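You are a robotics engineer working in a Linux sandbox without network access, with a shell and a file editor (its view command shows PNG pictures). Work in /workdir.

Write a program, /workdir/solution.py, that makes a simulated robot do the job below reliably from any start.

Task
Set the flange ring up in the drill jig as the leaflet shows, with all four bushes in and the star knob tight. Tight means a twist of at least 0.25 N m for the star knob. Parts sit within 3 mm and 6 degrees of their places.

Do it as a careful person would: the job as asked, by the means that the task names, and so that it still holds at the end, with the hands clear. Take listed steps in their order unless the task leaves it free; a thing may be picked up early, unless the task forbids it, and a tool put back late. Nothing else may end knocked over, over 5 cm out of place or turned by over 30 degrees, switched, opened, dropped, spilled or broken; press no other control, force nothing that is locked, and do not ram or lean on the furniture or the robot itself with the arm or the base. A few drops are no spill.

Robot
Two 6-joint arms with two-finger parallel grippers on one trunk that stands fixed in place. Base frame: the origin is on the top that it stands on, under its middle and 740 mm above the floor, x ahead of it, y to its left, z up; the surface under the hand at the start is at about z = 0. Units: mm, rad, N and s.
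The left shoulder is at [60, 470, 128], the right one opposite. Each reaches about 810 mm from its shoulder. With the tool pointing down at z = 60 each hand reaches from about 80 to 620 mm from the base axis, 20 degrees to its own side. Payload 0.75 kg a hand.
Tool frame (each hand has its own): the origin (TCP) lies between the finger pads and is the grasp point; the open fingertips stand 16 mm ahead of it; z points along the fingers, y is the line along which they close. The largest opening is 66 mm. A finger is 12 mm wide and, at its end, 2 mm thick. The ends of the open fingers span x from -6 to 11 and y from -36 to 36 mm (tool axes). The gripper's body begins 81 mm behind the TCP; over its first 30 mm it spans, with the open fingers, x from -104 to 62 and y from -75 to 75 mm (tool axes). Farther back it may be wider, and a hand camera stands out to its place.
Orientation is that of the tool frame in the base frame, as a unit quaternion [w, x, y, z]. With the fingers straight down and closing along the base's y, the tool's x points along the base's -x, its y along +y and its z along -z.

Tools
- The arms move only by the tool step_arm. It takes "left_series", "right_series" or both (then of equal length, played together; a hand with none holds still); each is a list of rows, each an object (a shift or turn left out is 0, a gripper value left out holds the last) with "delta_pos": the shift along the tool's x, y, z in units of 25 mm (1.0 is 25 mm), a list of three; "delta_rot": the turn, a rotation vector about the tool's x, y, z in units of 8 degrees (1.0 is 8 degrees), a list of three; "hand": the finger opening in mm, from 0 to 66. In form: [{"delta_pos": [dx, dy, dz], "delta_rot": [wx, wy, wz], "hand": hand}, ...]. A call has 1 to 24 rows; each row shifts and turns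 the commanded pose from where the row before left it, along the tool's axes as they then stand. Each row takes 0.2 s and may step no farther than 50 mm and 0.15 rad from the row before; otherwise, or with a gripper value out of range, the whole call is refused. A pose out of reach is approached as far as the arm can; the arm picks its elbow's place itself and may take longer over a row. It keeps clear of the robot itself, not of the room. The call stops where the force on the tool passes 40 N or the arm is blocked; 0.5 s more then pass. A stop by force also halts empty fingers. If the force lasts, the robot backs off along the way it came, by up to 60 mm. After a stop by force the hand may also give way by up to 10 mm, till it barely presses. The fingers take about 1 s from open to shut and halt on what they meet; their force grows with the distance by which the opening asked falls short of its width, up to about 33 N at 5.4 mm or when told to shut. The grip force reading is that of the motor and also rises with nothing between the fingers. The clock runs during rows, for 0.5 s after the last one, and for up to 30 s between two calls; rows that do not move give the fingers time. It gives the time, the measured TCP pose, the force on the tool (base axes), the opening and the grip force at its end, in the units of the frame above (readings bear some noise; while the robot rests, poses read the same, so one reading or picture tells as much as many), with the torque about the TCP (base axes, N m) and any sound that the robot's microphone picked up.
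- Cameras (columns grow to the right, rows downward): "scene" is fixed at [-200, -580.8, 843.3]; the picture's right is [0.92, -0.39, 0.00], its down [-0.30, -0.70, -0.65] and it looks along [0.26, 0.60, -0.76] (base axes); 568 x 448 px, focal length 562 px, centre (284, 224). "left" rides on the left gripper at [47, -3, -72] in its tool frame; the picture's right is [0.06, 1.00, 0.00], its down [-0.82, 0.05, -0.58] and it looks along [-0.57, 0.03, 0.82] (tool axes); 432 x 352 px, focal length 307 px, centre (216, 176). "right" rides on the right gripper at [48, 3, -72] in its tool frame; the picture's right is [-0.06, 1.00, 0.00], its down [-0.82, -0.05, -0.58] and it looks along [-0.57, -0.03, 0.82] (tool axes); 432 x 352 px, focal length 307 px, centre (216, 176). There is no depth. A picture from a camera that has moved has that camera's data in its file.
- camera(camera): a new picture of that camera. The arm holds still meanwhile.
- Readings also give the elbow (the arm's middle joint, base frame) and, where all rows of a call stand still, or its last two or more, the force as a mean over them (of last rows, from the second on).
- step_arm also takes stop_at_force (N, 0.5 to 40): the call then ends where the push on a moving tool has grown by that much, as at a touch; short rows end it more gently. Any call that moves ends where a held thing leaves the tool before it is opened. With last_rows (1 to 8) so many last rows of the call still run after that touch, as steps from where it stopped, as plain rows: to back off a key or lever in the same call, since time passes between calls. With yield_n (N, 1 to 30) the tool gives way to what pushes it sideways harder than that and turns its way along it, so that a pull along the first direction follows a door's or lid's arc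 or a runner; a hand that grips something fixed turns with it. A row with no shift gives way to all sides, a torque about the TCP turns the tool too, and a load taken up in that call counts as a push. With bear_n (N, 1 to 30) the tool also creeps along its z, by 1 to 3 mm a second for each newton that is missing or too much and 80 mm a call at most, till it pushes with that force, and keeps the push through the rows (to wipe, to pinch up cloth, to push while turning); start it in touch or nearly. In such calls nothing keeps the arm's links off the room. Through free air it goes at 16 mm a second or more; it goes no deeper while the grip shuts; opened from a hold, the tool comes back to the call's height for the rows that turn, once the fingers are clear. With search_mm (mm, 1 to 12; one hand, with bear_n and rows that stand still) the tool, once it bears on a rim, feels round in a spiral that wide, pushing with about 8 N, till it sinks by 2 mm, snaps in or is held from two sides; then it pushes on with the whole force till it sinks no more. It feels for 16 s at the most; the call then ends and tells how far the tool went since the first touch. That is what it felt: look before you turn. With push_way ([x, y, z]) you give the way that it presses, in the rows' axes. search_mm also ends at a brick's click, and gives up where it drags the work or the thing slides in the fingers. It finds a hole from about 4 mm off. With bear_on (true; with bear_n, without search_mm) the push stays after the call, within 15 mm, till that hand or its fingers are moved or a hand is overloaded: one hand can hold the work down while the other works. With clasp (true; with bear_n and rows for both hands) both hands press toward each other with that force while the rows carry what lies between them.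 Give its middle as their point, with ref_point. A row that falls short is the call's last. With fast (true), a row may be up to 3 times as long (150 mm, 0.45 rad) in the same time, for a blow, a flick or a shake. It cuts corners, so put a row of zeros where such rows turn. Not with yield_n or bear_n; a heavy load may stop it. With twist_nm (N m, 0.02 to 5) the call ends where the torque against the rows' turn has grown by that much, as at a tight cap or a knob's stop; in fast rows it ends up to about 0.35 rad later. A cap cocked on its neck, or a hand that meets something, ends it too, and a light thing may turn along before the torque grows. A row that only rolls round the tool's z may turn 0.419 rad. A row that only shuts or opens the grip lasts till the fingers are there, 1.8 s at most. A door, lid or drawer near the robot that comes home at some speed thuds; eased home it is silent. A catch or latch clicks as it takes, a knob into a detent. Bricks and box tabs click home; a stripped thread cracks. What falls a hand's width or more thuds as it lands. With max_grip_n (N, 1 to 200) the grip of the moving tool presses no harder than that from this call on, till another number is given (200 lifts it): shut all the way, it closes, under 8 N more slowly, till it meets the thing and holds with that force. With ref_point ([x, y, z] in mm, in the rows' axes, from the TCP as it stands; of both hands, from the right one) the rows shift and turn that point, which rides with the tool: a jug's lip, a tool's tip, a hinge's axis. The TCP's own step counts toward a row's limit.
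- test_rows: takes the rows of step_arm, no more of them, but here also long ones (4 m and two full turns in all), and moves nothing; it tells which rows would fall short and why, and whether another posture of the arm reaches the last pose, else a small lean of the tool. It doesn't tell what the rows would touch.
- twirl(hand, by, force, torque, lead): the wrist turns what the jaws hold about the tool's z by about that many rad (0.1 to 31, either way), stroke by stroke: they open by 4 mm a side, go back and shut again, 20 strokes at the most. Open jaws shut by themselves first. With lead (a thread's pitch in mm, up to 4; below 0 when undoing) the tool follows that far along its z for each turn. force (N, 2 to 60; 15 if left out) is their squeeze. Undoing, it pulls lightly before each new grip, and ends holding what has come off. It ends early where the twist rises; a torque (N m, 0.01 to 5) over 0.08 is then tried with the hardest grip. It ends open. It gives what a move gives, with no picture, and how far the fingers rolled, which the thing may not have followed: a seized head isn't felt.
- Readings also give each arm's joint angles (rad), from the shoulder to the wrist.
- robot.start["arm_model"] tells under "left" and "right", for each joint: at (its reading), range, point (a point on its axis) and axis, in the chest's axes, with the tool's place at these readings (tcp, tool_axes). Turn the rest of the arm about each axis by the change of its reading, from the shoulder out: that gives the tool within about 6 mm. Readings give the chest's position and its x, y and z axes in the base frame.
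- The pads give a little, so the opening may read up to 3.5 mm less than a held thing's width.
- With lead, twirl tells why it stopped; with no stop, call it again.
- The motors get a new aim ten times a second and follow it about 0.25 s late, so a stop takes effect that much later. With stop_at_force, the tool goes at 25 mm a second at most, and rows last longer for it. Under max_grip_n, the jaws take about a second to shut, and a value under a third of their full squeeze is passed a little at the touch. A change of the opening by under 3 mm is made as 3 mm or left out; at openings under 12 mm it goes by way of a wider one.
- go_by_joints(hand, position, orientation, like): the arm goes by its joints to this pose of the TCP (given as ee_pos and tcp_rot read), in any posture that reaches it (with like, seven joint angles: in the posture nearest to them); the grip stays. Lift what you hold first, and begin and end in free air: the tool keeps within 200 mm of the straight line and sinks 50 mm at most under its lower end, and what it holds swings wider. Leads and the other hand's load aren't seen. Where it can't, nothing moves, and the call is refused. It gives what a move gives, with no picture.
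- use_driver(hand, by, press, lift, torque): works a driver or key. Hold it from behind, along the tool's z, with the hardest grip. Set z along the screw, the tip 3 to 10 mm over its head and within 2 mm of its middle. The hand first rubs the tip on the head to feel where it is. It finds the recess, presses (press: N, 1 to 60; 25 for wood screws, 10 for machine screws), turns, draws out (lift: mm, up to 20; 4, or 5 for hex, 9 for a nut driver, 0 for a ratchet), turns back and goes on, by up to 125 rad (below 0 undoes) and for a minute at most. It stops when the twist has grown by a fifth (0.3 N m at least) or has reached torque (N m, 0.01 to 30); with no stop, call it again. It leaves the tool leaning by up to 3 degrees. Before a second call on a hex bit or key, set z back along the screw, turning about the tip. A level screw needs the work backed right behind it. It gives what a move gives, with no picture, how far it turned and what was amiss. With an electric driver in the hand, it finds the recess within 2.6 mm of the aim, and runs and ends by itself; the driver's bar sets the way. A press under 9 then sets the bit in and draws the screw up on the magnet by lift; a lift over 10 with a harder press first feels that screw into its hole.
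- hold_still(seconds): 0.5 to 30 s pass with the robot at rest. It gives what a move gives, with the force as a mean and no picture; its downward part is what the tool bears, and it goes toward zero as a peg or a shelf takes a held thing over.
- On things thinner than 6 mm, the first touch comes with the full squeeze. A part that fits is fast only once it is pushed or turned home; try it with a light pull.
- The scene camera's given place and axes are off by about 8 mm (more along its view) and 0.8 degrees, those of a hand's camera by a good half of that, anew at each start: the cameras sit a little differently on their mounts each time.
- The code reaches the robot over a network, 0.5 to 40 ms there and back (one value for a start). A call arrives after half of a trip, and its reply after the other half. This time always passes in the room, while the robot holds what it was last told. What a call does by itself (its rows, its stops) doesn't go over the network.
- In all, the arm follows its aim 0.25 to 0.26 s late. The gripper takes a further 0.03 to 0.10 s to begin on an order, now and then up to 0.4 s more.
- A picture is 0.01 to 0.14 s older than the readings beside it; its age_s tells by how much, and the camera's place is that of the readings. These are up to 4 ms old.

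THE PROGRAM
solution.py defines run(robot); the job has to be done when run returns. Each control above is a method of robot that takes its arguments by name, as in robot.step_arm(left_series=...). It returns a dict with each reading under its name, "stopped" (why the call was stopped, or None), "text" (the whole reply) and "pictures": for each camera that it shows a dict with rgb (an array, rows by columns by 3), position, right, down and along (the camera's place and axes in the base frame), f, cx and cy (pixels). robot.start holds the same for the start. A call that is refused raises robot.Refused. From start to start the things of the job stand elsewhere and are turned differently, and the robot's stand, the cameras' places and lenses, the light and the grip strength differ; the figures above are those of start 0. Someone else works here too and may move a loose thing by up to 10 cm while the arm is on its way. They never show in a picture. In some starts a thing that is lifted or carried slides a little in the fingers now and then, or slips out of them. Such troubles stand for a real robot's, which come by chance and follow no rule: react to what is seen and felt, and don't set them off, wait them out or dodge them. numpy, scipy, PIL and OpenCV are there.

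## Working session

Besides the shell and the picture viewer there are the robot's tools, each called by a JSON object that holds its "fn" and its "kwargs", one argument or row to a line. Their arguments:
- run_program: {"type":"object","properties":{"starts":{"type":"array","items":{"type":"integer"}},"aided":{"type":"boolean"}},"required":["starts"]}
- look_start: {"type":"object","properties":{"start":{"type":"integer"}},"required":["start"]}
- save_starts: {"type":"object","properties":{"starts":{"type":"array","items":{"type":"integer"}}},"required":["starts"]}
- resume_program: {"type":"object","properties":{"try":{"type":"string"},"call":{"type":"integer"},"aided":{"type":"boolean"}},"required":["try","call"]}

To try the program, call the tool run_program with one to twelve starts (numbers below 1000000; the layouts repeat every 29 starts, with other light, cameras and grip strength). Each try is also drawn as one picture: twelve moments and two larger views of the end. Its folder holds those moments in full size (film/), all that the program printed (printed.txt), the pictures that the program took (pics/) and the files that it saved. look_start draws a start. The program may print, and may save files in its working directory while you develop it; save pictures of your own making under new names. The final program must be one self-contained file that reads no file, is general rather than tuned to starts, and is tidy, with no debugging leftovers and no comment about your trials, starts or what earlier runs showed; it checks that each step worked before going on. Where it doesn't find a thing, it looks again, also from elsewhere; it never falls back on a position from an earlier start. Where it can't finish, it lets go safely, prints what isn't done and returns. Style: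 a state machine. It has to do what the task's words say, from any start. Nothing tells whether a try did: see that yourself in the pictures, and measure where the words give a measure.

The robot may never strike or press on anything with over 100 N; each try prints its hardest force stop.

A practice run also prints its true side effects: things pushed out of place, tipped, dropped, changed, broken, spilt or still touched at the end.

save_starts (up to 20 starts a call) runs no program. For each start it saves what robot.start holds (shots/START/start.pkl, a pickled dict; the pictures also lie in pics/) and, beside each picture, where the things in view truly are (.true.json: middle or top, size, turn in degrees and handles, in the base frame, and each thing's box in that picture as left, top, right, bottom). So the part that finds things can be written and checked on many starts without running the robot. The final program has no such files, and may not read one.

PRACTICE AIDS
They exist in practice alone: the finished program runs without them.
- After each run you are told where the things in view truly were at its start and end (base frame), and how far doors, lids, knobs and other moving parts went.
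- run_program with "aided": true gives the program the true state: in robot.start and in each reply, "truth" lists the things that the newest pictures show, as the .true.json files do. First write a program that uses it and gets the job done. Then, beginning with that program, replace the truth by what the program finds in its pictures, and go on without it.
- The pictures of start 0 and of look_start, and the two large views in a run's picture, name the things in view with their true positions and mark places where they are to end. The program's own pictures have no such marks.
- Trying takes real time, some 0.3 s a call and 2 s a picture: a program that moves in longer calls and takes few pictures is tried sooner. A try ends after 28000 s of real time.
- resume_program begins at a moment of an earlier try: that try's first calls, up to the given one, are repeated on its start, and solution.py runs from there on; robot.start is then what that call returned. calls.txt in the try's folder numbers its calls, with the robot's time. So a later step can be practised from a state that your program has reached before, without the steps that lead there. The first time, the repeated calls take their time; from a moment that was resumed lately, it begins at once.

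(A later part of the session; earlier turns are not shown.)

{"fn": "run_program", "kwargs": {
  "starts": [50013,50022,40005,40006,40007,40008,40009,40010,40011,40012],
  "aided": true
}}

```text
start 50013: the program ran to its end; ended at 1126 s after 649 calls; force stops 0; side effects: none; picture: runs/037_start50013/film.png
truly, at the start (base frame, mm): jig base middle [145.0, -47.0, 47.0], turned 90.0 degrees; rest button middle [297.0, -214.0, 17.0], turned 107.0 degrees; rest button middle [283.0, -168.0, 17.0], turned 107.0 degrees; rest button middle [269.0, -122.0, 17.0], turned 107.0 degrees; centring boss middle [22.0, -121.0, 25.0], turned 56.0 degrees; flange ring middle [5.0, -256.0, 8.0], turned 105.0 degrees; bush plate middle [45.0, 150.0, 14.0], turned 79.0 degrees; drill bush middle [312.0, 97.0, 18.0], turned 115.0 degrees; drill bush middle [292.0, 141.0, 18.0], turned 115.0 degrees; drill bush middle [271.0, 184.0, 18.0], turned 115.0 degrees; drill bush middle [250.0, 227.0, 18.0], turned 115.0 degrees; thrust collar middle [167.0, 150.0, 6.0], turned 96.0 degrees; star knob middle [112.0, 310.0, 14.0], turned 73.0 degrees; bush stand middle [281.0, 162.0, 8.0], turned 115.0 degrees; button stand middle [283.0, -168.0, 8.0], turned 107.0 degrees
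truly, at the end (base frame, mm): jig base middle [145.0, -49.0, 47.0], turned 90.0 degrees; flange ring middle [145.0, -62.0, 36.0], turned 90.0 degrees; bush plate middle [145.0, -46.0, 58.0], turned 90.0 degrees; drill bush middle [117.0, -33.0, 57.0], turned -145.0 degrees; drill bush middle [117.0, -90.0, 57.0], turned -142.0 degrees; drill bush middle [173.0, -90.0, 57.0], turned -51.0 degrees; drill bush middle [173.0, -33.0, 57.0], turned 41.0 degrees; thrust collar middle [146.0, -61.0, 78.0], turned 78.0 degrees; star knob middle [145.0, -62.0, 98.0], turned -142.0 degrees; button stand middle [282.0, -169.0, 8.0], turned 106.0 degrees; bush stand middle [281.0, 163.0, 8.0], turned 116.0 degrees
The flange ring is set up and the star knob is tight.
calls 650 pics 145 real 1559

start 50022: the program ran to its end; ended at 1076 s after 616 calls; force stops 0; side effects: none; picture: runs/037_start50022/film.png
truly, at the start (base frame, mm): jig base middle [155.0, 47.0, 47.0], turned -90.0 degrees; rest button middle [28.0, 260.0, 17.0], turned -78.0 degrees; rest button middle [38.0, 213.0, 17.0], turned -78.0 degrees; rest button middle [48.0, 166.0, 17.0], turned -78.0 degrees; centring boss middle [147.0, 205.0, 25.0], turned -72.0 degrees; flange ring middle [276.0, 376.0, 8.0], turned -77.0 degrees; bush plate middle [259.0, -196.0, 14.0], turned -95.0 degrees; drill bush middle [12.0, -206.0, 18.0], turned -125.0 degrees; drill bush middle [-16.0, -245.0, 18.0], turned -125.0 degrees; thrust collar middle [135.0, -186.0, 6.0], turned -80.0 degrees; star knob middle [143.0, -271.0, 14.0], turned -96.0 degrees; bush stand middle [25.0, -186.0, 8.0], turned -125.0 degrees
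truly, at the end (base frame, mm): jig base middle [155.0, 48.0, 47.0], turned -90.0 degrees; rest button middle [134.0, 97.0, 17.0], turned -55.0 degrees; flange ring middle [155.0, 61.0, 36.0], turned -114.0 degrees; bush plate middle [155.0, 45.0, 58.0], turned -91.0 degrees; drill bush middle [127.0, 34.0, 57.0], turned -14.0 degrees; drill bush middle [127.0, 90.0, 57.0], turned 128.0 degrees; drill bush middle [184.0, 89.0, 57.0], turned 39.0 degrees; drill bush middle [183.0, 33.0, 57.0], turned -94.0 degrees; thrust collar middle [155.0, 61.0, 78.0], turned -55.0 degrees; star knob middle [155.0, 61.0, 98.0], turned 74.0 degrees; button stand middle [38.0, 214.0, 8.0], turned -78.0 degrees; bush stand middle [26.0, -187.0, 8.0], turned -125.0 degrees; leaflet middle [482.0, 28.0, 133.0], turned -86.0 degrees
The flange ring is set up and the star knob is tight.
calls 617 pics 137 real 1518

start 40005: the program ran to its end; ended at 830 s after 482 calls; force stops 0; side effects: none; picture: runs/037_start40005/film.png
truly, at the start (base frame, mm): jig base middle [145.0, -47.0, 47.0], turned 90.0 degrees; rest button middle [326.0, -313.0, 17.0], turned 91.0 degrees; rest button middle [325.0, -265.0, 17.0], turned 91.0 degrees; rest button middle [324.0, -217.0, 17.0], turned 91.0 degrees; centring boss middle [160.0, -196.0, 25.0], turned 114.0 degrees; flange ring middle [17.0, -317.0, 8.0], turned 66.0 degrees; bush plate middle [18.0, 184.0, 14.0], turned 98.0 degrees; drill bush middle [296.0, 104.0, 18.0], turned 111.0 degrees; drill bush middle [278.0, 149.0, 18.0], turned 111.0 degrees; thrust collar middle [158.0, 169.0, 6.0], turned 83.0 degrees; star knob middle [150.0, 288.0, 14.0], turned 73.0 degrees; bush stand middle [269.0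, 171.0, 8.0], turned 111.0 degrees; button stand middle [325.0, -265.0, 8.0], turned 91.0 degrees
truly, at the end (base frame, mm): jig base middle [145.0, -47.0, 47.0], turned 90.0 degrees; flange ring middle [144.0, -60.0, 36.0], turned 125.0 degrees; bush plate middle [145.0, -44.0, 58.0], turned 90.0 degrees; drill bush middle [117.0, -32.0, 57.0], turned 122.0 degrees; drill bush middle [117.0, -88.0, 57.0], turned -145.0 degrees; drill bush middle [173.0, -88.0, 57.0], turned -51.0 degrees; drill bush middle [173.0, -32.0, 57.0], turned 38.0 degrees; thrust collar middle [145.0, -60.0, 78.0], turned 65.0 degrees; star knob middle [145.0, -60.0, 98.0], turned -141.0 degrees; button stand middle [324.0, -266.0, 8.0], turned 91.0 degrees; bush stand middle [270.0, 171.0, 8.0], turned 111.0 degrees
The flange ring is set up and the star knob is tight.
calls 483 pics 109 real 1148

start 40006: the program ran to its end; ended at 909 s after 518 calls; force stops 0; side effects: none; picture: runs/037_start40006/film.png
truly, at the start (base frame, mm): jig base middle [155.0, 47.0, 47.0], turned -90.0 degrees; rest button middle [74.0, 261.0, 17.0], turned -65.0 degrees; rest button middle [95.0, 218.0, 17.0], turned -65.0 degrees; rest button middle [115.0, 174.0, 17.0], turned -65.0 degrees; centring boss middle [218.0, 239.0, 25.0], turned -92.0 degrees; flange ring middle [242.0, 363.0, 8.0], turned -63.0 degrees; bush plate middle [243.0, -139.0, 14.0], turned -75.0 degrees; drill bush middle [-4.0, -95.0, 18.0], turned -79.0 degrees; drill bush middle [5.0, -142.0, 18.0], turned -79.0 degrees; drill bush middle [15.0, -189.0, 18.0], turned -79.0 degrees; drill bush middle [24.0, -236.0, 18.0], turned -79.0 degrees; thrust collar middle [110.0, -132.0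, 6.0], turned -115.0 degrees; star knob middle [104.0, -284.0, 14.0], turned -57.0 degrees; leaflet middle [464.0, -29.0, 133.0], turned -98.0 degrees; button stand middle [95.0, 218.0, 8.0], turned -65.0 degrees; bush stand middle [10.0, -165.0, 8.0], turned -79.0 degrees
truly, at the end (base frame, mm): jig base middle [155.0, 47.0, 47.0], turned -90.0 degrees; rest button middle [134.0, 24.0, 17.0], turned 86.0 degrees; flange ring middle [155.0, 60.0, 36.0], turned -125.0 degrees; bush plate middle [155.0, 44.0, 58.0], turned -90.0 degrees; drill bush middle [127.0, 32.0, 57.0], turned -93.0 degrees; drill bush middle [127.0, 88.0, 57.0], turned -175.0 degrees; drill bush middle [183.0, 88.0, 57.0], turned -100.0 degrees; drill bush middle [183.0, 32.0, 57.0], turned -47.0 degrees; thrust collar middle [155.0, 60.0, 78.0], turned -108.0 degrees; star knob middle [155.0, 60.0, 98.0], turned 102.0 degrees; button stand middle [95.0, 218.0, 8.0], turned -65.0 degrees; bush stand middle [10.0, -166.0, 8.0], turned -79.0 degrees; leaflet middle [464.0, -29.0, 133.0], turned -98.0 degrees
The flange ring is set up and the star knob is tight.
calls 519 pics 115 real 1276

start 40007: the program ran to its end; ended at 1525 s after 678 calls; force stops 0; side effects: none; picture: runs/037_start40007/film.png
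truly, at the start (base frame, mm): jig base middle [155.0, -53.0, 47.0], turned -90.0 degrees; rest button middle [107.0, 173.0, 17.0], turned -76.0 degrees; rest button middle [119.0, 126.0, 17.0], turned -76.0 degrees; rest button middle [131.0, 80.0, 17.0], turned -76.0 degrees; centring boss middle [273.0, 35.0, 25.0], turned -127.0 degrees; flange ring middle [275.0, 251.0, 8.0], turned -55.0 degrees; bush plate middle [246.0, -266.0, 14.0], turned -100.0 degrees; drill bush middle [-5.0, -175.0, 18.0], turned -91.0 degrees; drill bush middle [-6.0, -223.0, 18.0], turned -91.0 degrees; drill bush middle [-6.0, -271.0, 18.0], turned -91.0 degrees; drill bush middle [-7.0, -319.0, 18.0], turned -91.0 degrees; thrust collar middle [84.0, -220.0, 6.0], turned -50.0 degrees; star knob middle [116.0, -303.0, 14.0], turned -62.0 degrees; leaflet middle [445.0, -172.0, 133.0], turned -92.0 degrees
truly, at the end (base frame, mm): jig base middle [157.0, -54.0, 47.0], turned -90.0 degrees; flange ring middle [157.0, -41.0, 36.0], turned -85.0 degrees; bush plate middle [158.0, -58.0, 58.0], turned -90.0 degrees; drill bush middle [-8.0, -178.0, 18.0], turned -91.0 degrees; drill bush middle [-10.0, -226.0, 18.0], turned -92.0 degrees; drill bush middle [-19.0, -266.0, 25.0], turned -106.0 degrees; drill bush middle [186.0, -70.0, 57.0], turned -73.0 degrees; thrust collar middle [84.0, -220.0, 6.0], turned -50.0 degrees; star knob middle [116.0, -303.0, 14.0], turned -62.0 degrees; leaflet middle [445.0, -172.0, 133.0], turned -92.0 degrees; button stand middle [118.0, 127.0, 8.0], turned -76.0 degrees; bush stand middle [-11.0, -251.0, 8.0], turned -92.0 degrees
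Not done: drill bush 2 in its place, drill bush 3 in its place, drill bush 4 in its place, thrust collar in its place, star knob in its place, star knob tight
calls 679 pics 165 real 1640

start 40008: the program ran to its end; ended at 1012 s after 581 calls; force stops 0; side effects: none; picture: runs/037_start40008/film.png
truly, at the start (base frame, mm): jig base middle [145.0, -47.0, 47.0], turned 90.0 degrees; rest button middle [297.0, -214.0, 17.0], turned 107.0 degrees; rest button middle [283.0, -168.0, 17.0], turned 107.0 degrees; rest button middle [269.0, -122.0, 17.0], turned 107.0 degrees; centring boss middle [22.0, -121.0, 25.0], turned 56.0 degrees; flange ring middle [5.0, -256.0, 8.0], turned 105.0 degrees; bush plate middle [45.0, 150.0, 14.0], turned 79.0 degrees; drill bush middle [312.0, 97.0, 18.0], turned 115.0 degrees; drill bush middle [292.0, 141.0, 18.0], turned 115.0 degrees; drill bush middle [271.0, 184.0, 18.0], turned 115.0 degrees; drill bush middle [250.0, 227.0, 18.0], turned 115.0 degrees; thrust collar middle [167.0, 150.0, 6.0], turned 96.0 degrees; star knob middle [112.0, 310.0, 14.0], turned 73.0 degrees; button stand middle [283.0, -168.0, 8.0], turned 107.0 degrees; bush stand middle [281.0, 162.0, 8.0], turned 115.0 degrees
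truly, at the end (base frame, mm): jig base middle [145.0, -47.0, 47.0], turned 90.0 degrees; flange ring middle [145.0, -60.0, 36.0], turned 88.0 degrees; bush plate middle [145.0, -44.0, 58.0], turned 90.0 degrees; drill bush middle [117.0, -31.0, 57.0], turned 156.0 degrees; drill bush middle [117.0, -88.0, 57.0], turned -139.0 degrees; drill bush middle [174.0, -88.0, 57.0], turned -60.0 degrees; drill bush middle [173.0, -31.0, 57.0], turned 32.0 degrees; thrust collar middle [145.0, -60.0, 78.0], turned 71.0 degrees; star knob middle [145.0, -60.0, 98.0], turned -136.0 degrees; button stand middle [283.0, -168.0, 8.0], turned 107.0 degrees; bush stand middle [281.0, 164.0, 8.0], turned 115.0 degrees
The flange ring is set up and the star knob is tight.
calls 582 pics 131 real 1423

start 40009: the program ran to its end; ended at 798 s after 480 calls; force stops 0; side effects: none; picture: runs/037_start40009/film.png
truly, at the start (base frame, mm): jig base middle [155.0, -53.0, 47.0], turned -90.0 degrees; rest button middle [53.0, 200.0, 17.0], turned -89.0 degrees; rest button middle [53.0, 152.0, 17.0], turned -89.0 degrees; rest button middle [54.0, 104.0, 17.0], turned -89.0 degrees; centring boss middle [271.0, 16.0, 25.0], turned -104.0 degrees; flange ring middle [169.0, 272.0, 8.0], turned -95.0 degrees; bush plate middle [271.0, -251.0, 14.0], turned -55.0 degrees; drill bush middle [23.0, -180.0, 18.0], turned -107.0 degrees; drill bush middle [9.0, -226.0, 18.0], turned -107.0 degrees; drill bush middle [-6.0, -272.0, 18.0], turned -107.0 degrees; drill bush middle [-20.0, -318.0, 18.0], turned -107.0 degrees; thrust collar middle [108.0, -203.0, 6.0], turned -100.0 degrees; star knob middle [127.0, -283.0, 14.0], turned -80.0 degrees; leaflet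 middle [486.0, -55.0, 133.0], turned -93.0 degrees; bush stand middle [2.0, -249.0, 8.0], turned -107.0 degrees
truly, at the end (base frame, mm): jig base middle [155.0, -53.0, 47.0], turned -90.0 degrees; centring boss middle [155.0, -40.0, 41.0], turned -114.0 degrees; flange ring middle [155.0, -40.0, 36.0], turned -115.0 degrees; bush plate middle [155.0, -56.0, 58.0], turned -90.0 degrees; drill bush middle [127.0, -68.0, 57.0], turned -159.0 degrees; drill bush middle [127.0, -12.0, 57.0], turned -110.0 degrees; drill bush middle [183.0, -12.0, 57.0], turned -125.0 degrees; drill bush middle [183.0, -68.0, 57.0], turned -91.0 degrees; thrust collar middle [155.0, -40.0, 78.0], turned -91.0 degrees; star knob middle [155.0, -40.0, 98.0], turned 88.0 degrees; bush stand middle [1.0, -253.0, 8.0], turned -108.0 degrees; button stand middle [54.0, 153.0, 8.0], turned -89.0 degrees; leaflet middle [486.0, -55.0, 133.0], turned -93.0 degrees
The flange ring is set up and the star knob is tight.
calls 481 pics 110 real 1102

start 40010: the program ran to its end; ended at 956 s after 543 calls; force stops 0; side effects: none; picture: runs/037_start40010/film.png
truly, at the start (base frame, mm): jig base middle [145.0, -47.0, 47.0], turned 90.0 degrees; rest button middle [325.0, -252.0, 17.0], turned 88.0 degrees; rest button middle [326.0, -204.0, 17.0], turned 88.0 degrees; rest button middle [327.0, -156.0, 17.0], turned 88.0 degrees; centring boss middle [135.0, -263.0, 25.0], turned 106.0 degrees; flange ring middle [15.0, -259.0, 8.0], turned 65.0 degrees; bush plate middle [42.0, 205.0, 14.0], turned 110.0 degrees; drill bush middle [271.0, 18.0, 18.0], turned 95.0 degrees; drill bush middle [266.0, 65.0, 18.0], turned 95.0 degrees; drill bush middle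 [262.0, 113.0, 18.0], turned 95.0 degrees; drill bush middle [257.0, 161.0, 18.0], turned 95.0 degrees; thrust collar middle [149.0, 117.0, 6.0], turned 91.0 degrees; bush stand middle [264.0, 89.0, 8.0], turned 95.0 degrees; button stand middle [326.0, -204.0, 8.0], turned 88.0 degrees
truly, at the end (base frame, mm): jig base middle [145.0, -47.0, 47.0], turned 90.0 degrees; bush plate middle [145.0, -44.0, 58.0], turned 90.0 degrees; drill bush middle [117.0, -32.0, 57.0], turned 103.0 degrees; drill bush middle [117.0, -88.0, 57.0], turned 89.0 degrees; drill bush middle [174.0, -88.0, 57.0], turned -62.0 degrees; drill bush middle [173.0, -32.0, 57.0], turned 18.0 degrees; thrust collar middle [145.0, -60.0, 78.0], turned 71.0 degrees; star knob middle [145.0, -60.0, 98.0], turned -120.0 degrees; button stand middle [326.0, -206.0, 8.0], turned 88.0 degrees; bush stand middle [263.0, 89.0, 8.0], turned 95.0 degrees
The flange ring is set up and the star knob is tight.
calls 544 pics 122 real 1327

start 40011: the program ran to its end; ended at 928 s after 550 calls; force stops 0; side effects: none; picture: runs/037_start40011/film.png
truly, at the start (base frame, mm): jig base middle [145.0, 53.0, 47.0], turned 90.0 degrees; rest button middle [274.0, -215.0, 17.0], turned 82.0 degrees; rest button middle [280.0, -167.0, 17.0], turned 82.0 degrees; rest button middle [287.0, -120.0, 17.0], turned 82.0 degrees; centring boss middle [138.0, -119.0, 25.0], turned 100.0 degrees; flange ring middle [134.0, -286.0, 8.0], turned 80.0 degrees; bush plate middle [42.0, 281.0, 14.0], turned 101.0 degrees; drill bush middle [331.0, 165.0, 18.0], turned 92.0 degrees; drill bush middle [330.0, 213.0, 18.0], turned 92.0 degrees; drill bush middle [328.0, 261.0, 18.0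], turned 92.0 degrees; drill bush middle [327.0, 309.0, 18.0], turned 92.0 degrees; thrust collar middle [156.0, 192.0, 6.0], turned 76.0 degrees; star knob middle [168.0, 302.0, 14.0], turned 54.0 degrees; bush stand middle [329.0, 237.0, 8.0], turned 92.0 degrees; button stand middle [280.0, -167.0, 8.0], turned 82.0 degrees
truly, at the end (base frame, mm): jig base middle [145.0, 54.0, 47.0], turned 90.0 degrees; flange ring middle [146.0, 41.0, 36.0], turned 104.0 degrees; bush plate middle [145.0, 57.0, 58.0], turned 90.0 degrees; drill bush middle [117.0, 69.0, 57.0], turned -138.0 degrees; drill bush middle [117.0, 12.0, 57.0], turned 149.0 degrees; drill bush middle [174.0, 12.0, 57.0], turned -180.0 degrees; drill bush middle [173.0, 69.0, 57.0], turned 123.0 degrees; thrust collar middle [145.0, 41.0, 78.0], turned 59.0 degrees; star knob middle [145.0, 41.0, 98.0], turned 173.0 degrees; bush stand middle [330.0, 238.0, 8.0], turned 92.0 degrees; button stand middle [280.0, -168.0, 8.0], turned 82.0 degrees
The flange ring is set up and the star knob is tight.
calls 551 pics 123 real 1279

start 40012: the program ran to its end; ended at 1069 s after 580 calls; force stops 0; side effects: none; picture: runs/037_start40012/film.png
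truly, at the start (base frame, mm): jig base middle [145.0, -47.0, 47.0], turned 90.0 degrees; rest button middle [270.0, -241.0, 17.0], turned 82.0 degrees; centring boss middle [164.0, -242.0, 25.0], turned 103.0 degrees; flange ring middle [23.0, -262.0, 8.0], turned 77.0 degrees; bush plate middle [17.0, 186.0, 14.0], turned 111.0 degrees; drill bush middle [323.0, 55.0, 18.0], turned 107.0 degrees; drill bush middle [309.0, 101.0, 18.0], turned 107.0 degrees; drill bush middle [295.0, 147.0, 18.0], turned 107.0 degrees; drill bush middle [282.0, 192.0, 18.0], turned 107.0 degrees; thrust collar middle [216.0, 150.0, 6.0], turned 69.0 degrees; star knob middle [169.0, 246.0, 14.0], turned 95.0 degrees; bush stand middle [302.0, 124.0, 8.0], turned 107.0 degrees; button stand middle [270.0, -241.0, 8.0], turned 82.0 degrees
truly, at the end (base frame, mm): jig base middle [144.0, -51.0, 47.0], turned 90.0 degrees; bush plate middle [144.0, -48.0, 58.0], turned 90.0 degrees; drill bush middle [116.0, -36.0, 57.0], turned -166.0 degrees; drill bush middle [116.0, -93.0, 57.0], turned -152.0 degrees; drill bush middle [172.0, -93.0, 57.0], turned -54.0 degrees; drill bush middle [172.0, -36.0, 57.0], turned 26.0 degrees; thrust collar middle [144.0, -64.0, 78.0], turned 45.0 degrees; star knob middle [144.0, -64.0, 98.0], turned -124.0 degrees; button stand middle [270.0, -242.0, 8.0], turned 82.0 degrees; bush stand middle [303.0, 122.0, 8.0], turned 106.0 degrees
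The flange ring is set up and the star knob is tight.
calls 581 pics 129 real 1386
```

```bash
cd /workdir && export OMP_NUM_THREADS=1; cat dev/seg.sh; grep -n "==\|NOTE\|RETRY\|TEXT\|plan\|unreach" runs/037_start40007/dbg.txt | awk -F: '{$1="";print}' | sed -n '/drill bush 2/,$p' | cut -c1-170 | head -120; head -12 dev/pics.py
```

```text
#!/bin/bash
# dev/seg.sh run from to [exclude regex]
awk -v a=$2 -v b=$3 '{n=substr($1,2)+0} n>=a&&n<=b' /workdir/runs/$1/dbg.txt | grep -vE "${4:-XXXX}" | sed -E 's/  +/ /g; s/\[ /[/g; s/ \]/]/g; s/\. / /g; s/\.\]/]/g; s/,//g' | cut -c1-${5:-150}
 [256] == plan | drill bush 2 right t 431.30 tries 0
 [258]   plan right approach lean 0 roll 1 -4 tilt 0  
 [258] == approach | drill bush 2 right t 431.30 tries 0
 [262] == pick | drill bush 2 right t 440.10 tries 0
 [267]    TEXT step_arm stopped in row 8 (right hand)  the held thing left the tool; the commanded pose is now the measured one stopped in row 8 (right hand)  the held th
 [267] RETRY drill bush 2 recover
 [267] == recover | drill bush 2 right t 447.50 tries 1
 [272] == verify | drill bush 2 right t 455.70 tries 1
 [279] RETRY drill bush 2 search
 [279] == search | drill bush 2 right t 466.30 tries 2
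 [299] NOTE confirm True drill bush 2 [  -6. -274.   19.] 87 [  -6. -278.   21.] 88
 [299] == plan | drill bush 2 right t 513.10 tries 2
 [301]   plan right approach lean 50 roll 112 -75 tilt 88  
 [301] == approach | drill bush 2 right t 513.10 tries 2
 [306] == pick | drill bush 2 right t 525.70 tries 2
 [310] RETRY drill bush 2 search
 [310] == search | drill bush 2 right t 531.90 tries 3
 [330] NOTE confirm True drill bush 2 [ -12. -278.   20.] 89 [ -13. -280.   22.] 89
 [330] == plan | drill bush 2 right t 579.40 tries 3
 [332]   plan right approach lean 50 roll 106 -75 tilt 89  
 [332] == approach | drill bush 2 right t 579.40 tries 3
 [338] == pick | drill bush 2 right t 598.50 tries 3
 [342] RETRY drill bush 2 search
 [342] == search | drill bush 2 right t 604.70 tries 4
 [362] NOTE confirm True drill bush 2 [ -17. -280.   23.] 84 [ -16. -282.   23.] 90
 [362] == plan | drill bush 2 right t 653.50 tries 4
 [364]   plan right approach lean -50 roll -71 105 tilt 90  
 [364] == approach | drill bush 2 right t 653.50 tries 4
 [368] == pick | drill bush 2 right t 664.70 tries 4
 [373] RETRY drill bush 2 search
 [373] == search | drill bush 2 right t 672.20 tries 5
 [393] NOTE confirm True drill bush 2 [ -22. -278.   23.] 126 [ -23. -282.   28.] 122
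 [393] == plan | drill bush 2 right t 720.50 tries 5
 [395] RETRY drill bush 2 approach
 [395]   plan right approach lean 120 roll 71 -135 tilt 122 NOTE detour 
 [395] == approach | drill bush 2 right t 720.50 tries 6
 [400] == pick | drill bush 2 right t 738.20 tries 6
 [405] RETRY drill bush 2 search
 [405] == search | drill bush 2 right t 745.30 tries 7
 [425] NOTE confirm False drill bush 2 [ -24. -271.   23.] 89
 [446] NOTE confirm False drill bush 2 [ 340. -217.    7.] 62
 [462] NOTE confirm False drill bush 2 [ -61. -268.    4.] 96
 [478] NOTE confirm False drill bush 2 [ 341. -171.    6.] 42
 [493] NOTE confirm False drill bush 2 [ 162. -140.   46.] 41
 [507] NOTE confirm False drill bush 2 [ 343. -372.    7.] 70
 [522] NOTE confirm False drill bush 2 [ -59. -287.    3.] 123
 [525] NOTE confirm False drill bush 2 [-67. -35.   2.] 7
 [536] NOTE confirm False drill bush 2 [ 347. -295.    6.] 75
 [553] NOTE confirm False drill bush 2 [  -9. -178.   23.] 3
 [572] NOTE confirm False drill bush 2 [ -18. -225.   27.] 33
 [590] NOTE confirm False drill bush 2 [ 336. -242.   11.] 95
 [608] NOTE confirm False drill bush 2 [   6. -190.   44.] 176
 [627] NOTE confirm False drill bush 2 [ -33. -289.   15.] 67
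 [645] NOTE confirm False drill bush 2 [ 341. -130.   15.] 91
 [661] NOTE confirm False drill bush 2 [  99. -301.   34.] 72
 [675] NOTE confirm False drill bush 2 [ 360. -335.   10.] 127
 [675] == give_up | drill bush 2 right t 1515.20 tries 7
 [675] == open_hand | drill bush 2 right t 1515.20 tries 7
 [676] == withdraw | drill bush 2 right t 1518.70 tries 7
# montage of logged pictures: pics.py run cols scale idx...
import sys,pickle,numpy as np,cv2
def montage(ims,cols,scale,out='/workdir/tmp/a.png'):
    T=[]
    for n,im,flip in ims:
        im=np.ascontiguousarray(im[::-1,::-1] if flip else im).astype(np.uint8);im=cv2.resize(im,(int(432*scale),int(352*scale)),interpolation=cv2.INTER_AREA if scale<1 else cv2.INTER_CUBIC)
        cv2.putText(im,str(n),(2,12),0,.42,(255,255,0));T.append(im)
    while len(T)%cols: T.append(T[0]*0)
    cv2.imwrite(out,np.vstack([np.hstack(T[i:i+cols]) for i in range(0,len(T),cols)])[...,::-1])
if __name__=='__main__':
    ims=[]
    for a in sys.argv[3:]:
```

```bash
cd /workdir && export OMP_NUM_THREADS=1; tail -n +12 dev/pics.py; cat dev/tj.py; dev/seg.sh 037_start40007 299 310 "jig|button|boss|ring|plate|bush 1"; dev/seg.sh 037_start40007 330 342 "jig|button|boss|ring|plate|bush 1";dev/seg.sh 037_start40007 362 373 "jig|button|boss|ring|plate|bush 1";dev/seg.sh 037_start40007 393 405 "jig|button|boss|ring|plate|bush 1"
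```

```text
    for a in sys.argv[3:]:
        if '_' in a: L=pickle.load(open(f'/workdir/runs/{a}/log.pkl','rb'));r=a.split('start')[1];continue
        i=int(a)
        while L[i][0]!='camera': i+=1
        (c,p),=L[i][2]['pictures'].items();ims.append((f'{r}:{i}',np.asarray(p['rgb']),c!='scene'))
    montage(ims,int(sys.argv[1]),float(sys.argv[2]))
# tj.py run name from to : changes of the true poses of things with that name that are off their regular places
import sys,pickle,numpy as np
L=pickle.load(open(f'/workdir/runs/{sys.argv[1]}/log.pkl','rb'));seen=[];out=[]
for i in range(int(sys.argv[3]),min(int(sys.argv[4]),len(L))):
    r=L[i][2]
    if isinstance(r,str): continue
    for t in r.get('truth',[]):
        if t['name']==sys.argv[2]:
            v=np.r_[t['centre'],t['tilt']/5]
            if all(abs(v-s).max()>2.5 for s in seen): seen.append(v);out.append(f"{i}@{r.get('time_s',0):.0f}:{[int(x) for x in t['centre']]}t{t['tilt']}".replace(' ',''))
print(' '.join(out[:int(sys.argv[5]) if len(sys.argv)>5 else 30]))
[299] NOTE confirm True drill bush 2 [-6 -274 19] 87 [-6 -278 21] 88
[299] == plan | drill bush 2 right t 513.10 tries 2
[301] plan right approach lean 50 roll 112 -75 tilt 88 
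[301] == approach | drill bush 2 right t 513.10 tries 2
[303] mv [38 -240 72] miss [1.4 0.6 0.1] [0.1 -0.1 0.2] F [0.3 0.6 1.6] gap 66.00
[304] m drill bush 2 True s 0.78 q 0.46 sh 0.89 c 0.04 [-0.5 5 0.5] [0.3 -0.8 0]
[304] M drill bush 2 True s 0.97 q 0.61 sh 1.00 c 0.05 [-1.3 5.1 5] [1.2 -6.6 0]
[305] mv [7 -264 43] miss [0.6 0.8 -0.1] [-0.3 -0.2 -0.3] F [0.6 3.6 -0.5] gap 30.00
[306] m drill bush 2 True s 0.93 q 0.53 sh 1.00 c 0.02 [-0.1 -0.2 -0.2] [0.2 -1.3 -0]
[306] M drill bush 2 True s 0.93 q 0.56 sh 1.00 c 0.02 [0 -0.2 -0.2] [0.3 -1.8 -0]
[306] == pick | drill bush 2 right t 525.70 tries 2
[307] mv [-1 -270 23] miss [1 0.7 0.5] [-0.2 -0 -0.3] F [1.2 0.7 1.3] gap 30.00
[308] mv [-1 -270 24] miss [0.2 -0.8 -0.4] [-0.1 -0.3 0.2] F [0.2 0.8 0.5] gap 30.00
[309] fingers 0 0.00 19.30
[310] fingers 30 30.00 0.10
[310] RETRY drill bush 2 search
[310] == search | drill bush 2 right t 531.90 tries 3
[330] NOTE confirm True drill bush 2 [-12 -278 20] 89 [-13 -280 22] 89
[330] == plan | drill bush 2 right t 579.40 tries 3
[332] plan right approach lean 50 roll 106 -75 tilt 89 
[332] == approach | drill bush 2 right t 579.40 tries 3
[335] mv [36 -246 72] miss [0.1 0.7 -0.4] [0.2 -0.1 -0.2] F [0.1 0.3 1.4] gap 66.00
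[336] m drill bush 2 True s 0.77 q 0.48 sh 0.86 c 0.01 [0.3 3.7 1.8] [0.6 -0.1 0]
[336] M drill bush 2 True s 0.97 q 0.63 sh 0.92 c 0.04 [-0.1 3.7 5.6] [1.2 -5.4 0]
[337] mv [3 -266 42] miss [-0.9 1.6 0.7] [0.2 0.2 -0.1] F [1.4 2.7 -1.6] gap 30.00
[338] m drill bush 2 True s 0.97 q 0.55 sh 1.00 c 0.13 [-0.7 -0 -0.4] [0.3 -0.6 -0]
[338] M drill bush 2 True s 0.97 q 0.57 sh 1.00 c 0.15 [-0.6 -0 -0.5] [0.5 -0.8 -0]
[338] == pick | drill bush 2 right t 598.50 tries 3
[339] mv [-6 -272 22] miss [-1.2 0.8 0.8] [0.3 0.1 0.2] F [0.2 1.3 0.9] gap 30.00
[340] mv [-6 -272 23] miss [-0.4 -0.5 -0.1] [-0.1 -0 -0.1] F [0.0 1.6 1.8] gap 30.00
[341] fingers 0 0.00 20.00
[342] fingers 30 30.00 0.00
[342] RETRY drill bush 2 search
[342] == search | drill bush 2 right t 604.70 tries 4
[362] NOTE confirm True drill bush 2 [-17 -280 23] 84 [-16 -282 23] 90
[362] == plan | drill bush 2 right t 653.50 tries 4
[364] plan right approach lean -50 roll -71 105 tilt 90 
[364] == approach | drill bush 2 right t 653.50 tries 4
[365] mv [6 -264 98] miss [-1.2 0.2 0.5] [0.3 0.1 -0] F [1.1 0.4 1.5] gap 66.00
[366] m drill bush 2 True s 0.72 q 0.45 sh 0.92 c 0.00 [-0.2 -0.2 -0.7] [0.5 -0.5 -0]
[366] M drill bush 2 True s 0.82 q 0.50 sh 1.00 c 0.00 [-0.1 -0.2 -0.7] [1.2 -4.2 -0]
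[367] mv [-3 -272 42] miss [-1.5 -0.2 -0.9] [0.1 0.4 0.3] F [0.0 0.5 2.1] gap 30.00
[368] m drill bush 2 True s 0.85 q 0.61 sh 1.00 c 0.00 [-0.7 -0.9 -0.7] [-0.2 1.1 -0]
[368] M drill bush 2 True s 0.86 q 0.61 sh 1.00 c 0.00 [-1.3 -0.9 -0.6] [-0.3 1.4 -0]
[368] == pick | drill bush 2 right t 664.70 tries 4
[369] mv [-12 -279 23] miss [-0.2 1.4 0.5] [-0.2 0.1 -0] F [0.1 1.2 1.8] gap 30.00
[370] mv [-12 -279 24] miss [0.3 -1.6 0.4] [-0.4 0 0.3] F [-0.2 -0.1 0.8] gap 30.00
[371] mv [-12 -279 24] miss [-0.1 -0 -0.4] [0 -0 -0.1] F [-0.4 0.5 1.0] gap 30.00
[372] fingers 0 0.00 19.10
[373] fingers 30 30.00 0.10
[373] RETRY drill bush 2 search
[373] == search | drill bush 2 right t 672.20 tries 5
[393] NOTE confirm True drill bush 2 [-22 -278 23] 126 [-23 -282 28] 122
[393] == plan | drill bush 2 right t 720.50 tries 5
[395] RETRY drill bush 2 approach
[395] plan right approach lean 120 roll 71 -135 tilt 122 NOTE detour 
[395] == approach | drill bush 2 right t 720.50 tries 6
[397] mv [6 -281 82] miss [-0.3 -0.2 -1] [-0.1 0.1 -0] F [0.1 0.4 1.7] gap 66.00
[398] m drill bush 2 True s 0.99 q 0.70 sh 1.00 c 0.51 [0.5 4 1.8] [0.8 0 0.1]
[398] M drill bush 2 True s 0.99 q 0.70 sh 1.00 c 0.51 [0.7 4 1.8] [1.2 0.1 0]
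[399] mv [-15 -280 41] miss [-0.7 1.8 1.6] [0.4 0.1 0] F [-0.2 0.6 2.2] gap 30.00
[400] m drill bush 2 True s 0.96 q 0.66 sh 1.00 c 0.44 [-0.9 0.6 0] [0 0.3 -0]
[400] M drill bush 2 True s 0.99 q 0.56 sh 1.00 c 0.46 [2 0.6 1.2] [0.8 -4.7 0]
[400] == pick | drill bush 2 right t 738.20 tries 6
[401] mv [-16 -280 22] miss [1.4 1.4 1.2] [-0 -0.1 -0.3] F [-1.0 0.8 1.1] gap 30.00
[402] mv [-16 -280 24] miss [1.6 -1.1 -0.5] [-0.3 -0.4 -0] F [-1.0 1.4 0.8] gap 30.00
[403] mv [-16 -280 23] miss [0.2 -0.3 -0.1] [-0.1 -0.1 0] F [0.9 -0.9 1.5] gap 30.00
[404] fingers 0 0.00 19.40
[405] fingers 30 30.00 0.00
[405] RETRY drill bush 2 search
[405] == search | drill bush 2 right t 745.30 tries 7
```

```bash
cd /workdir && export OMP_NUM_THREADS=1; python3 dev/tj.py 037_start40007 "drill bush" 255 680; python3 dev/tj.py 037_start40007 "bush stand" 0 680; python3 dev/pics.py 4 0.85 037_start40007 290 294 298 304 306 336 338 366 368 398 400 420
```

```text
255@431:[-5,-174,18]t0 255@431:[-5,-222,18]t0 255@431:[-6,-270,18]t0 255@431:[186,-70,57]t0 267@448:[-4,-273,24]t81 309@530:[-9,-274,23]t84 341@603:[-8,-224,18]t0 341@603:[-14,-276,23]t88 372@671:[-8,-179,18]t0 372@671:[-18,-275,26]t119 404@744:[-19,-271,25]t102 405@745:[-19,-266,25]t90
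6@13:[-6,-247,8]t0 341@603:[-9,-249,8]t0
```

View /workdir/tmp/a.png

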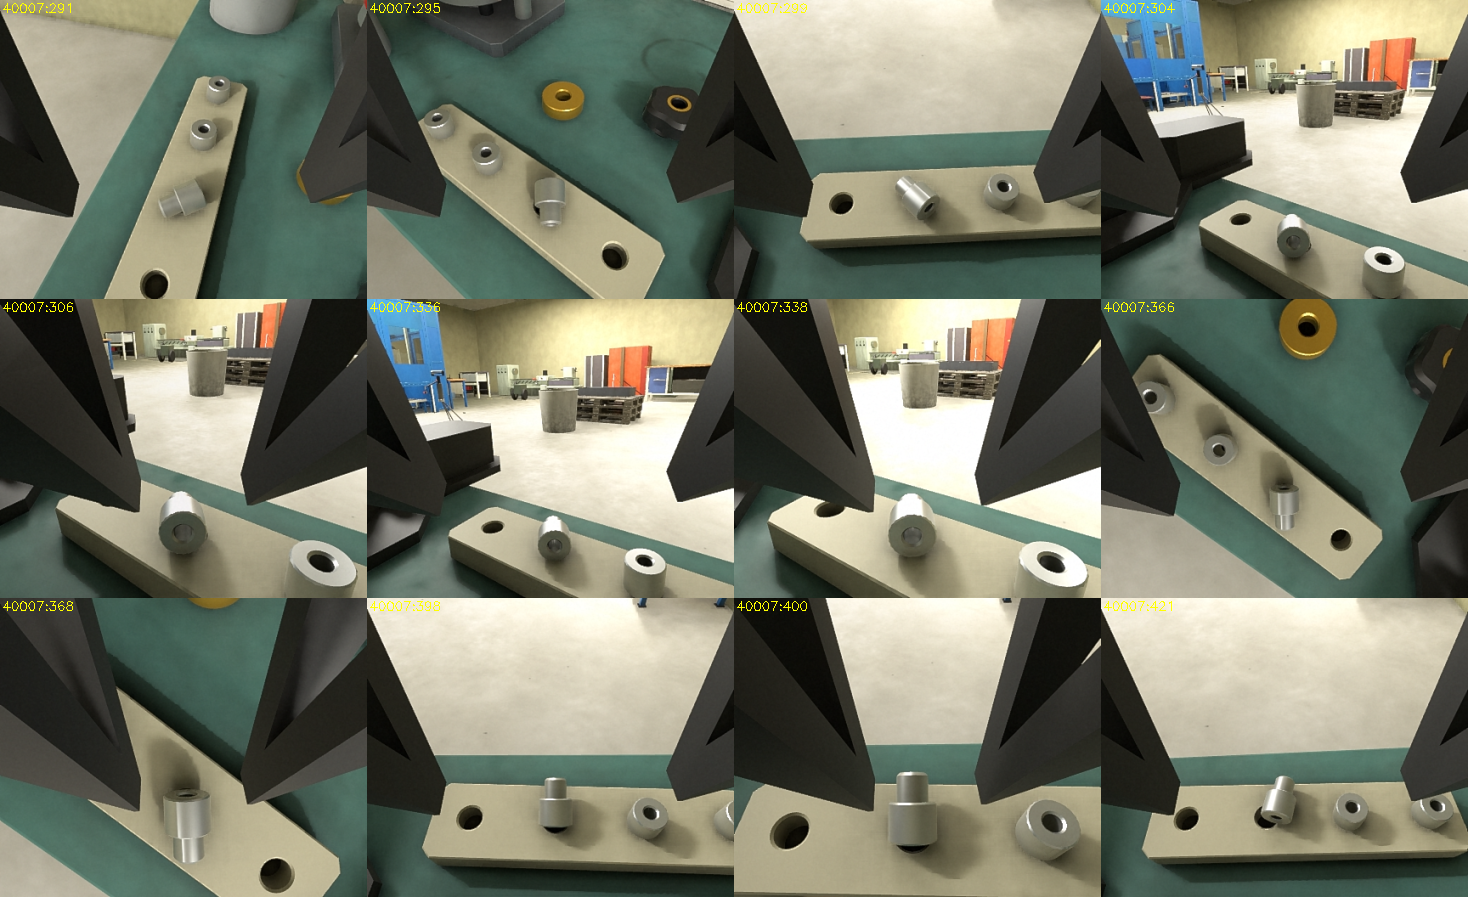

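```bash
cd /workdir && export OMP_NUM_THREADS=1; dev/seg.sh 037_start40007 0 2; dev/seg.sh 037_start40007 226 272 "button|boss|ring"; dev/seg.sh 037_start40007 272 299 "button|boss|ring|plate|bush 1"
```

```text
[0] == survey | rest button 1 None t None tries 0
[0] m fingers True s 1.00 q 0.86 sh 1.00 c 1.00 [3.1 0.2 -0.1] [0.3 0.2 0.5]
[0] m fingers True s 0.64 q 0.52 sh 1.00 c 0.02 [8.7 0.1 -10.2] [-0.3 0 0.8]
[1] mv [393 471 256] miss [0.2 -0.2 -0] [-0 0 -0] F [-0.6 -0.4 -2.5] gap 66.00
[227] mv [118 -52 134] miss [0.9 -0.5 -1] [-0.3 -0.4 -0.2] F [0.5 -2.2 -0.8] gap 65.50
[228] m jig base True s 0.91 q 0.58 sh 0.17 c 0.30 [-1 -2.6 -0.9] [-0 0 0.1]
[228] M jig base True s 0.92 q 0.62 sh 0.17 c 0.28 [-0.9 -3.6 0.1] [0 -0.1 0.5]
[228] m bush plate True s 0.89 q 0.59 sh 0.90 c 1.00 [0.2 0.4 0.5] [-0.1 -0.2 -0.3]
[228] == plan | drill bush 1 right t 392.60 tries 0
[230] plan right approach lean 0 roll -5 58 tilt 0 
[230] == approach | drill bush 1 right t 392.60 tries 0
[232] mv [-4 -340 78] miss [0.7 -0.1 -1.5] [0.1 0 0.4] F [-0.6 -0.6 2.1] gap 65.50
[233] m bush stand True s 0.96 q 0.85 sh 0.96 c 0.98 [2.5 -2.8 1.2] [0 -0.5 0.4]
[233] M bush stand True s 0.99 q 0.86 sh 0.96 c 0.94 [1.6 -2.8 1.4] [0.1 -0.7 0.4]
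[233] m drill bush 1 True s 0.94 q 0.67 sh 1.00 c 1.00 [-0.8 -0.2 0] [0 0.1 0]
[234] mv [-7 -320 38] miss [0.9 2.7 -1.1] [0.4 -0.3 -0.2] F [-0.3 0.3 2.5] gap 30.50
[235] m bush stand True s 0.94 q 0.86 sh 0.52 c 0.76 [-0.6 0.2 -0.8] [-0 -0.1 0.1]
[235] M bush stand True s 0.95 q 0.91 sh 0.51 c 0.76 [-1.5 -0.2 0.6] [0.1 -0.1 0.1]
[235] m drill bush 1 True s 0.88 q 0.53 sh 1.00 c 1.00 [0.6 -0 0.4] [0.1 0.2 -0]
[235] == pick | drill bush 1 right t 403.60 tries 0
[236] mv [-7 -321 19] miss [-0.2 2.2 1.8] [0 -0.3 0.1] F [0.6 -0.1 1.9] gap 30.50
[237] mv [-7 -321 21] miss [2.3 -1.8 0] [-0.6 -0.2 -0] F [-1.8 -1.0 0.1] gap 30.50
[238] mv [-7 -321 21] miss [0.9 -0.2 0.1] [-0 -0.4 -0.1] F [0.0 -0.5 1.0] gap 30.50
[239] fingers 0 16.80 25.10
[240] mv [-7 -321 61] miss [0.3 1.1 0.1] [0.1 -0.1 -0.2] F [-0.3 0.7 -3.1] gap 16.80
[240] == carry | drill bush 1 right t 411.60 tries 0
[241] m drill bush 1 True s 0.92 q 0.52 sh 0.80 c 0.40 [1.7 -2.6 1] [0.2 0.1 0]
[241] M drill bush 1 True s 0.95 q 0.53 sh 0.78 c 0.40 [1.5 -2.6 1.4] [0.9 0.4 0]
[241] M drill bush 1 True s 0.98 q 0.60 sh 0.78 c 0.40 [0.7 -2.1 2.1] [4 2 0]
[244] mv [183 -78 91] miss [-1.5 0.6 2.7] [0.5 -0.3 -0.3] F [0.2 0.7 1.3] gap 16.80
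[244] == align | drill bush 1 right t 419.20 tries 0
[245] m jig base True s 1.00 q 0.67 sh 0.20 c 0.42 [-1.4 1.2 0.2] [-0.1 -0 -0.2]
[245] M jig base True s 1.00 q 0.65 sh 0.20 c 0.40 [-1.4 1.2 0.1] [-0.1 -0.1 -0.2]
[245] m bush plate True s 0.92 q 0.57 sh 0.43 c 0.75 [-0.1 0.2 -0.2] [0.1 -0.1 -0.1]
[245] m drill bush 1 True s 0.96 q 0.57 sh 0.78 c 0.30 [-0.1 -0.1 0.2] [0.1 -0 0]
[245] M drill bush 1 True s 0.98 q 0.58 sh 0.78 c 0.30 [-0.3 -0 0.6] [0.8 0.2 0]
[245] M drill bush 1 True s 0.98 q 0.59 sh 0.78 c 0.30 [-0.7 0.3 0.9] [2.4 1.2 0]
[246] mv [184 -78 83] miss [0.3 -0.1 1] [0.3 -0 -0.1] F [0.1 -0.8 1.7] gap 16.80
[247] m jig base True s 1.00 q 0.63 sh 0.16 c 0.50 [-0.1 0.1 -0.1] [0 -0.1 -0]
[247] M jig base True s 1.00 q 0.63 sh 0.16 c 0.50 [-0.1 0.1 -0.1] [-0 -0.1 -0.1]
[247] m bush plate True s 0.88 q 0.54 sh 0.42 c 0.70 [0 0 0] [-0.1 0 -0]
[247] m drill bush 1 True s 1.00 q 0.59 sh 0.78 c 0.33 [-0.1 -0 0.2] [0.1 0 0]
[247] M drill bush 1 True s 0.98 q 0.60 sh 0.78 c 0.33 [-0.3 0.1 0.6] [0.8 0.2 0]
[247] M drill bush 1 True s 1.00 q 0.63 sh 0.78 c 0.33 [-0.7 0.4 0.8] [2.2 1 0]
[248] mv [184 -78 75] miss [0.3 0.3 1.7] [0 -0.1 0] F [0.4 0.4 2.0] gap 16.80
[249] m jig base False s 1.00 q 0.61 sh 0.13 c 0.45 [-0.1 -0.1 -0.1] [0 -0 -0]
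[249] M jig base False s 1.00 q 0.59 sh 0.13 c 0.45 [-0.1 -0.1 -0.1] [0 -0 -0.1]
[249] m jig base False s 1.00 q 0.61 sh 0.13 c 0.45 [-0.1 -0.1 -0.1] [0 -0 -0]
[249] m bush plate True s 0.86 q 0.50 sh 0.40 c 0.70 [-0 -0.1 0] [-0 -0 -0]
[249] m drill bush 1 True s 0.98 q 0.57 sh 0.78 c 0.32 [-0.1 -0 0.1] [0.1 0 0]
[249] M drill bush 1 True s 0.98 q 0.59 sh 0.78 c 0.32 [-0.3 0.1 0.4] [0.9 0.2 0]
[249] M drill bush 1 True s 0.92 q 0.60 sh 0.78 c 0.32 [-1.8 -0.6 2.5] [-1.3 2.3 0]
[249] == insert | drill bush 1 right t 422.30 tries 0
[250] mv [184 -78 64] miss [0.2 1.1 1.7] [0.2 0.1 0] F [0.9 1.5 1.8] gap 16.80
[251] mv [184 -78 59] miss [0.3 1.3 2.7] [-0 -0.1 0] F [-0.2 -0.2 1.7] gap 16.80
[252] mv [184 -78 56] miss [0.2 1.3 3.8] [0.1 0.1 0.2] F [-1.0 -0.9 9.3] gap 16.80
[252] == release | drill bush 1 right t 427.20 tries 0
[254] fingers 26 25.90 0.10
[255] mv [184 -76 105] miss [0.6 -0.6 0.4] [-0.1 0.1 -0.2] F [0.7 0.8 -2.0] gap 25.90
[255] == verify | drill bush 1 right t 431.30 tries 0
[256] m jig base True s 1.00 q 0.72 sh 0.19 c 0.35 [-0.6 1 0] [0 -0 -0.1]
[256] M jig base True s 1.00 q 0.72 sh 0.19 c 0.35 [-0.6 1 0] [-0 -0.1 -0]
[256] m bush plate True s 0.94 q 0.58 sh 0.42 c 0.90 [-0.1 0.1 -0] [-0 -0 0]
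[256] m drill bush 1 True s 0.96 q 0.67 sh 0.93 c 1.00 [0.2 -0.1 0.4] [-0.1 0.5 0]
[256] == plan | drill bush 2 right t 431.30 tries 0
[258] plan right approach lean 0 roll 1 -4 tilt 0 
[258] == approach | drill bush 2 right t 431.30 tries 0
[259] mv [0 -292 78] miss [0.7 0.9 0.5] [-0.2 0.3 0] F [0.4 0.4 2.2] gap 65.80
[260] m bush stand True s 0.99 q 0.90 sh 0.76 c 1.00 [0.4 -0.7 -0] [0 -0 0.2]
[260] M bush stand True s 0.99 q 0.91 sh 0.76 c 1.00 [0.5 -0.7 -0] [0 -0 0.2]
[260] m drill bush 2 True s 0.93 q 0.65 sh 1.00 c 1.00 [-0.5 -0.1 0.1] [-0 0.1 0]
[261] mv [-6 -273 38] miss [-0.2 0.5 -1] [0.3 0.1 -0.3] F [0.4 0.4 1.9] gap 29.80
[262] m bush stand True s 0.98 q 0.94 sh 0.39 c 0.87 [0.4 0.2 0.8] [0 -0.1 0.1]
[262] M bush stand True s 0.98 q 0.90 sh 0.38 c 0.87 [0.9 0.7 -0.5] [-0 -0 0.1]
[262] m drill bush 2 True s 0.95 q 0.60 sh 1.00 c 1.00 [-0.8 -0 0.2] [-0 0.2 -0]
[262] == pick | drill bush 2 right t 440.10 tries 0
[263] mv [-6 -273 19] miss [-1.1 0.5 0.1] [0.1 -0.1 0.1] F [0.3 0.1 1.5] gap 29.80
[264] mv [-6 -273 19] miss [1.1 -2.2 -0.4] [-0.7 -0.3 0.1] F [-1.0 -0.3 0.8] gap 29.80
[265] mv [-6 -273 19] miss [0.4 -0.3 -0.1] [-0.2 0 -0.2] F [0.1 -1.0 0.7] gap 29.80
[266] fingers 0 16.80 25.20
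[267] TEXT step_arm stopped in row 8 (right hand): the held thing left the tool; the commanded pose is now the measured one stopped in row 8 (right ha
[267] RETRY drill bush 2 recover
[267] == recover | drill bush 2 right t 447.50 tries 1
[269] fingers 26 25.90 0.00
[270] mv [-6 -273 134] miss [3 -0.3 -1.6] [-0.2 -0.1 -0.5] F [-0.3 0.4 -2.8] gap 25.90
[272] mv [-6 -273 134] miss [0.6 -1.1 1.1] [-0.1 -0.4 0.1] F [0.8 -2.4 -2.4] gap 25.90
[272] == verify | drill bush 2 right t 455.70 tries 1
[272] mv [-6 -273 134] miss [0.6 -1.1 1.1] [-0.1 -0.4 0.1] F [0.8 -2.4 -2.4] gap 25.90
[272] == verify | drill bush 2 right t 455.70 tries 1
[275] mv [180 -53 134] miss [-0.3 -2.1 -0.3] [-0 -0.1 0.1] F [0.0 -4.0 -1.3] gap 66.00
[276] m drill bush 2 False s 0.41 q 0.18 sh 1.00 c 0.00 [1.6 0.3 0.5] [-0 0.2 0]
[278] mv [151 -25 134] miss [-0.4 -0.9 2.3] [-0.1 0.2 0.2] F [-1.0 -3.4 0.4] gap 66.00
[279] m jig base False s 0.83 q 0.47 sh 0.15 c 0.33 [0.2 -2.1 -0] [-0 -0.1 0]
[279] M jig base True s 0.86 q 0.53 sh 0.15 c 0.33 [0.2 -2.4 0.2] [0 -0.1 0.3]
[279] m drill bush 2 False s 0.50 q 0.24 sh 1.00 c 0.00 [-0.6 1 -0.3] [-0.2 -0.1 0]
[279] RETRY drill bush 2 search
[279] == search | drill bush 2 right t 466.30 tries 2
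[282] mv [20 -345 170] miss [1.9 1 0.6] [0.1 -0.3 -0.1] F [-0.2 2.1 1.2] gap 66.00
[283] m jig base True s 0.96 q 0.58 sh 0.21 c 0.66 [-1.4 0.7 2.1] [0.1 0.3 0]
[283] M jig base True s 0.96 q 0.65 sh 0.21 c 0.66 [-3.6 1 0.8] [0 0.1 -0]
[286] mv [-64 -322 170] miss [-1.2 0.7 -0.2] [0.5 -0 -0.1] F [2.1 -1.2 -2.1] gap 66.00
[287] m jig base True s 1.00 q 0.70 sh 0.43 c 0.45 [-3.1 0.7 1.1] [-0 0.2 0]
[287] M jig base True s 1.00 q 0.72 sh 0.43 c 0.45 [-3.7 1.2 0.5] [-0.1 0.1 -0]
[290] mv [5 -303 88] miss [0.6 1.7 0.2] [0.3 0.2 -0.2] F [-0.2 0.3 2.0] gap 66.00
[294] mv [-30 -294 88] miss [1.4 1.4 1.3] [0.2 -0.2 0.2] F [-0.9 0.3 1.7] gap 66.00
[295] m jig base True s 0.99 q 0.75 sh 0.31 c 0.65 [0.5 0.1 -0.1] [0 -0 -0]
[295] M jig base True s 0.99 q 0.80 sh 0.34 c 0.68 [2.8 -2 -0.1] [0 -0 -0.1]
[298] mv [25 -274 88] miss [1.2 1.2 0] [0.2 0.1 -0.1] F [-1.4 0.2 1.5] gap 66.00
[299] NOTE confirm True drill bush 2 [-6 -274 19] 87 [-6 -278 21] 88
[299] == plan | drill bush 2 right t 513.10 tries 2
```

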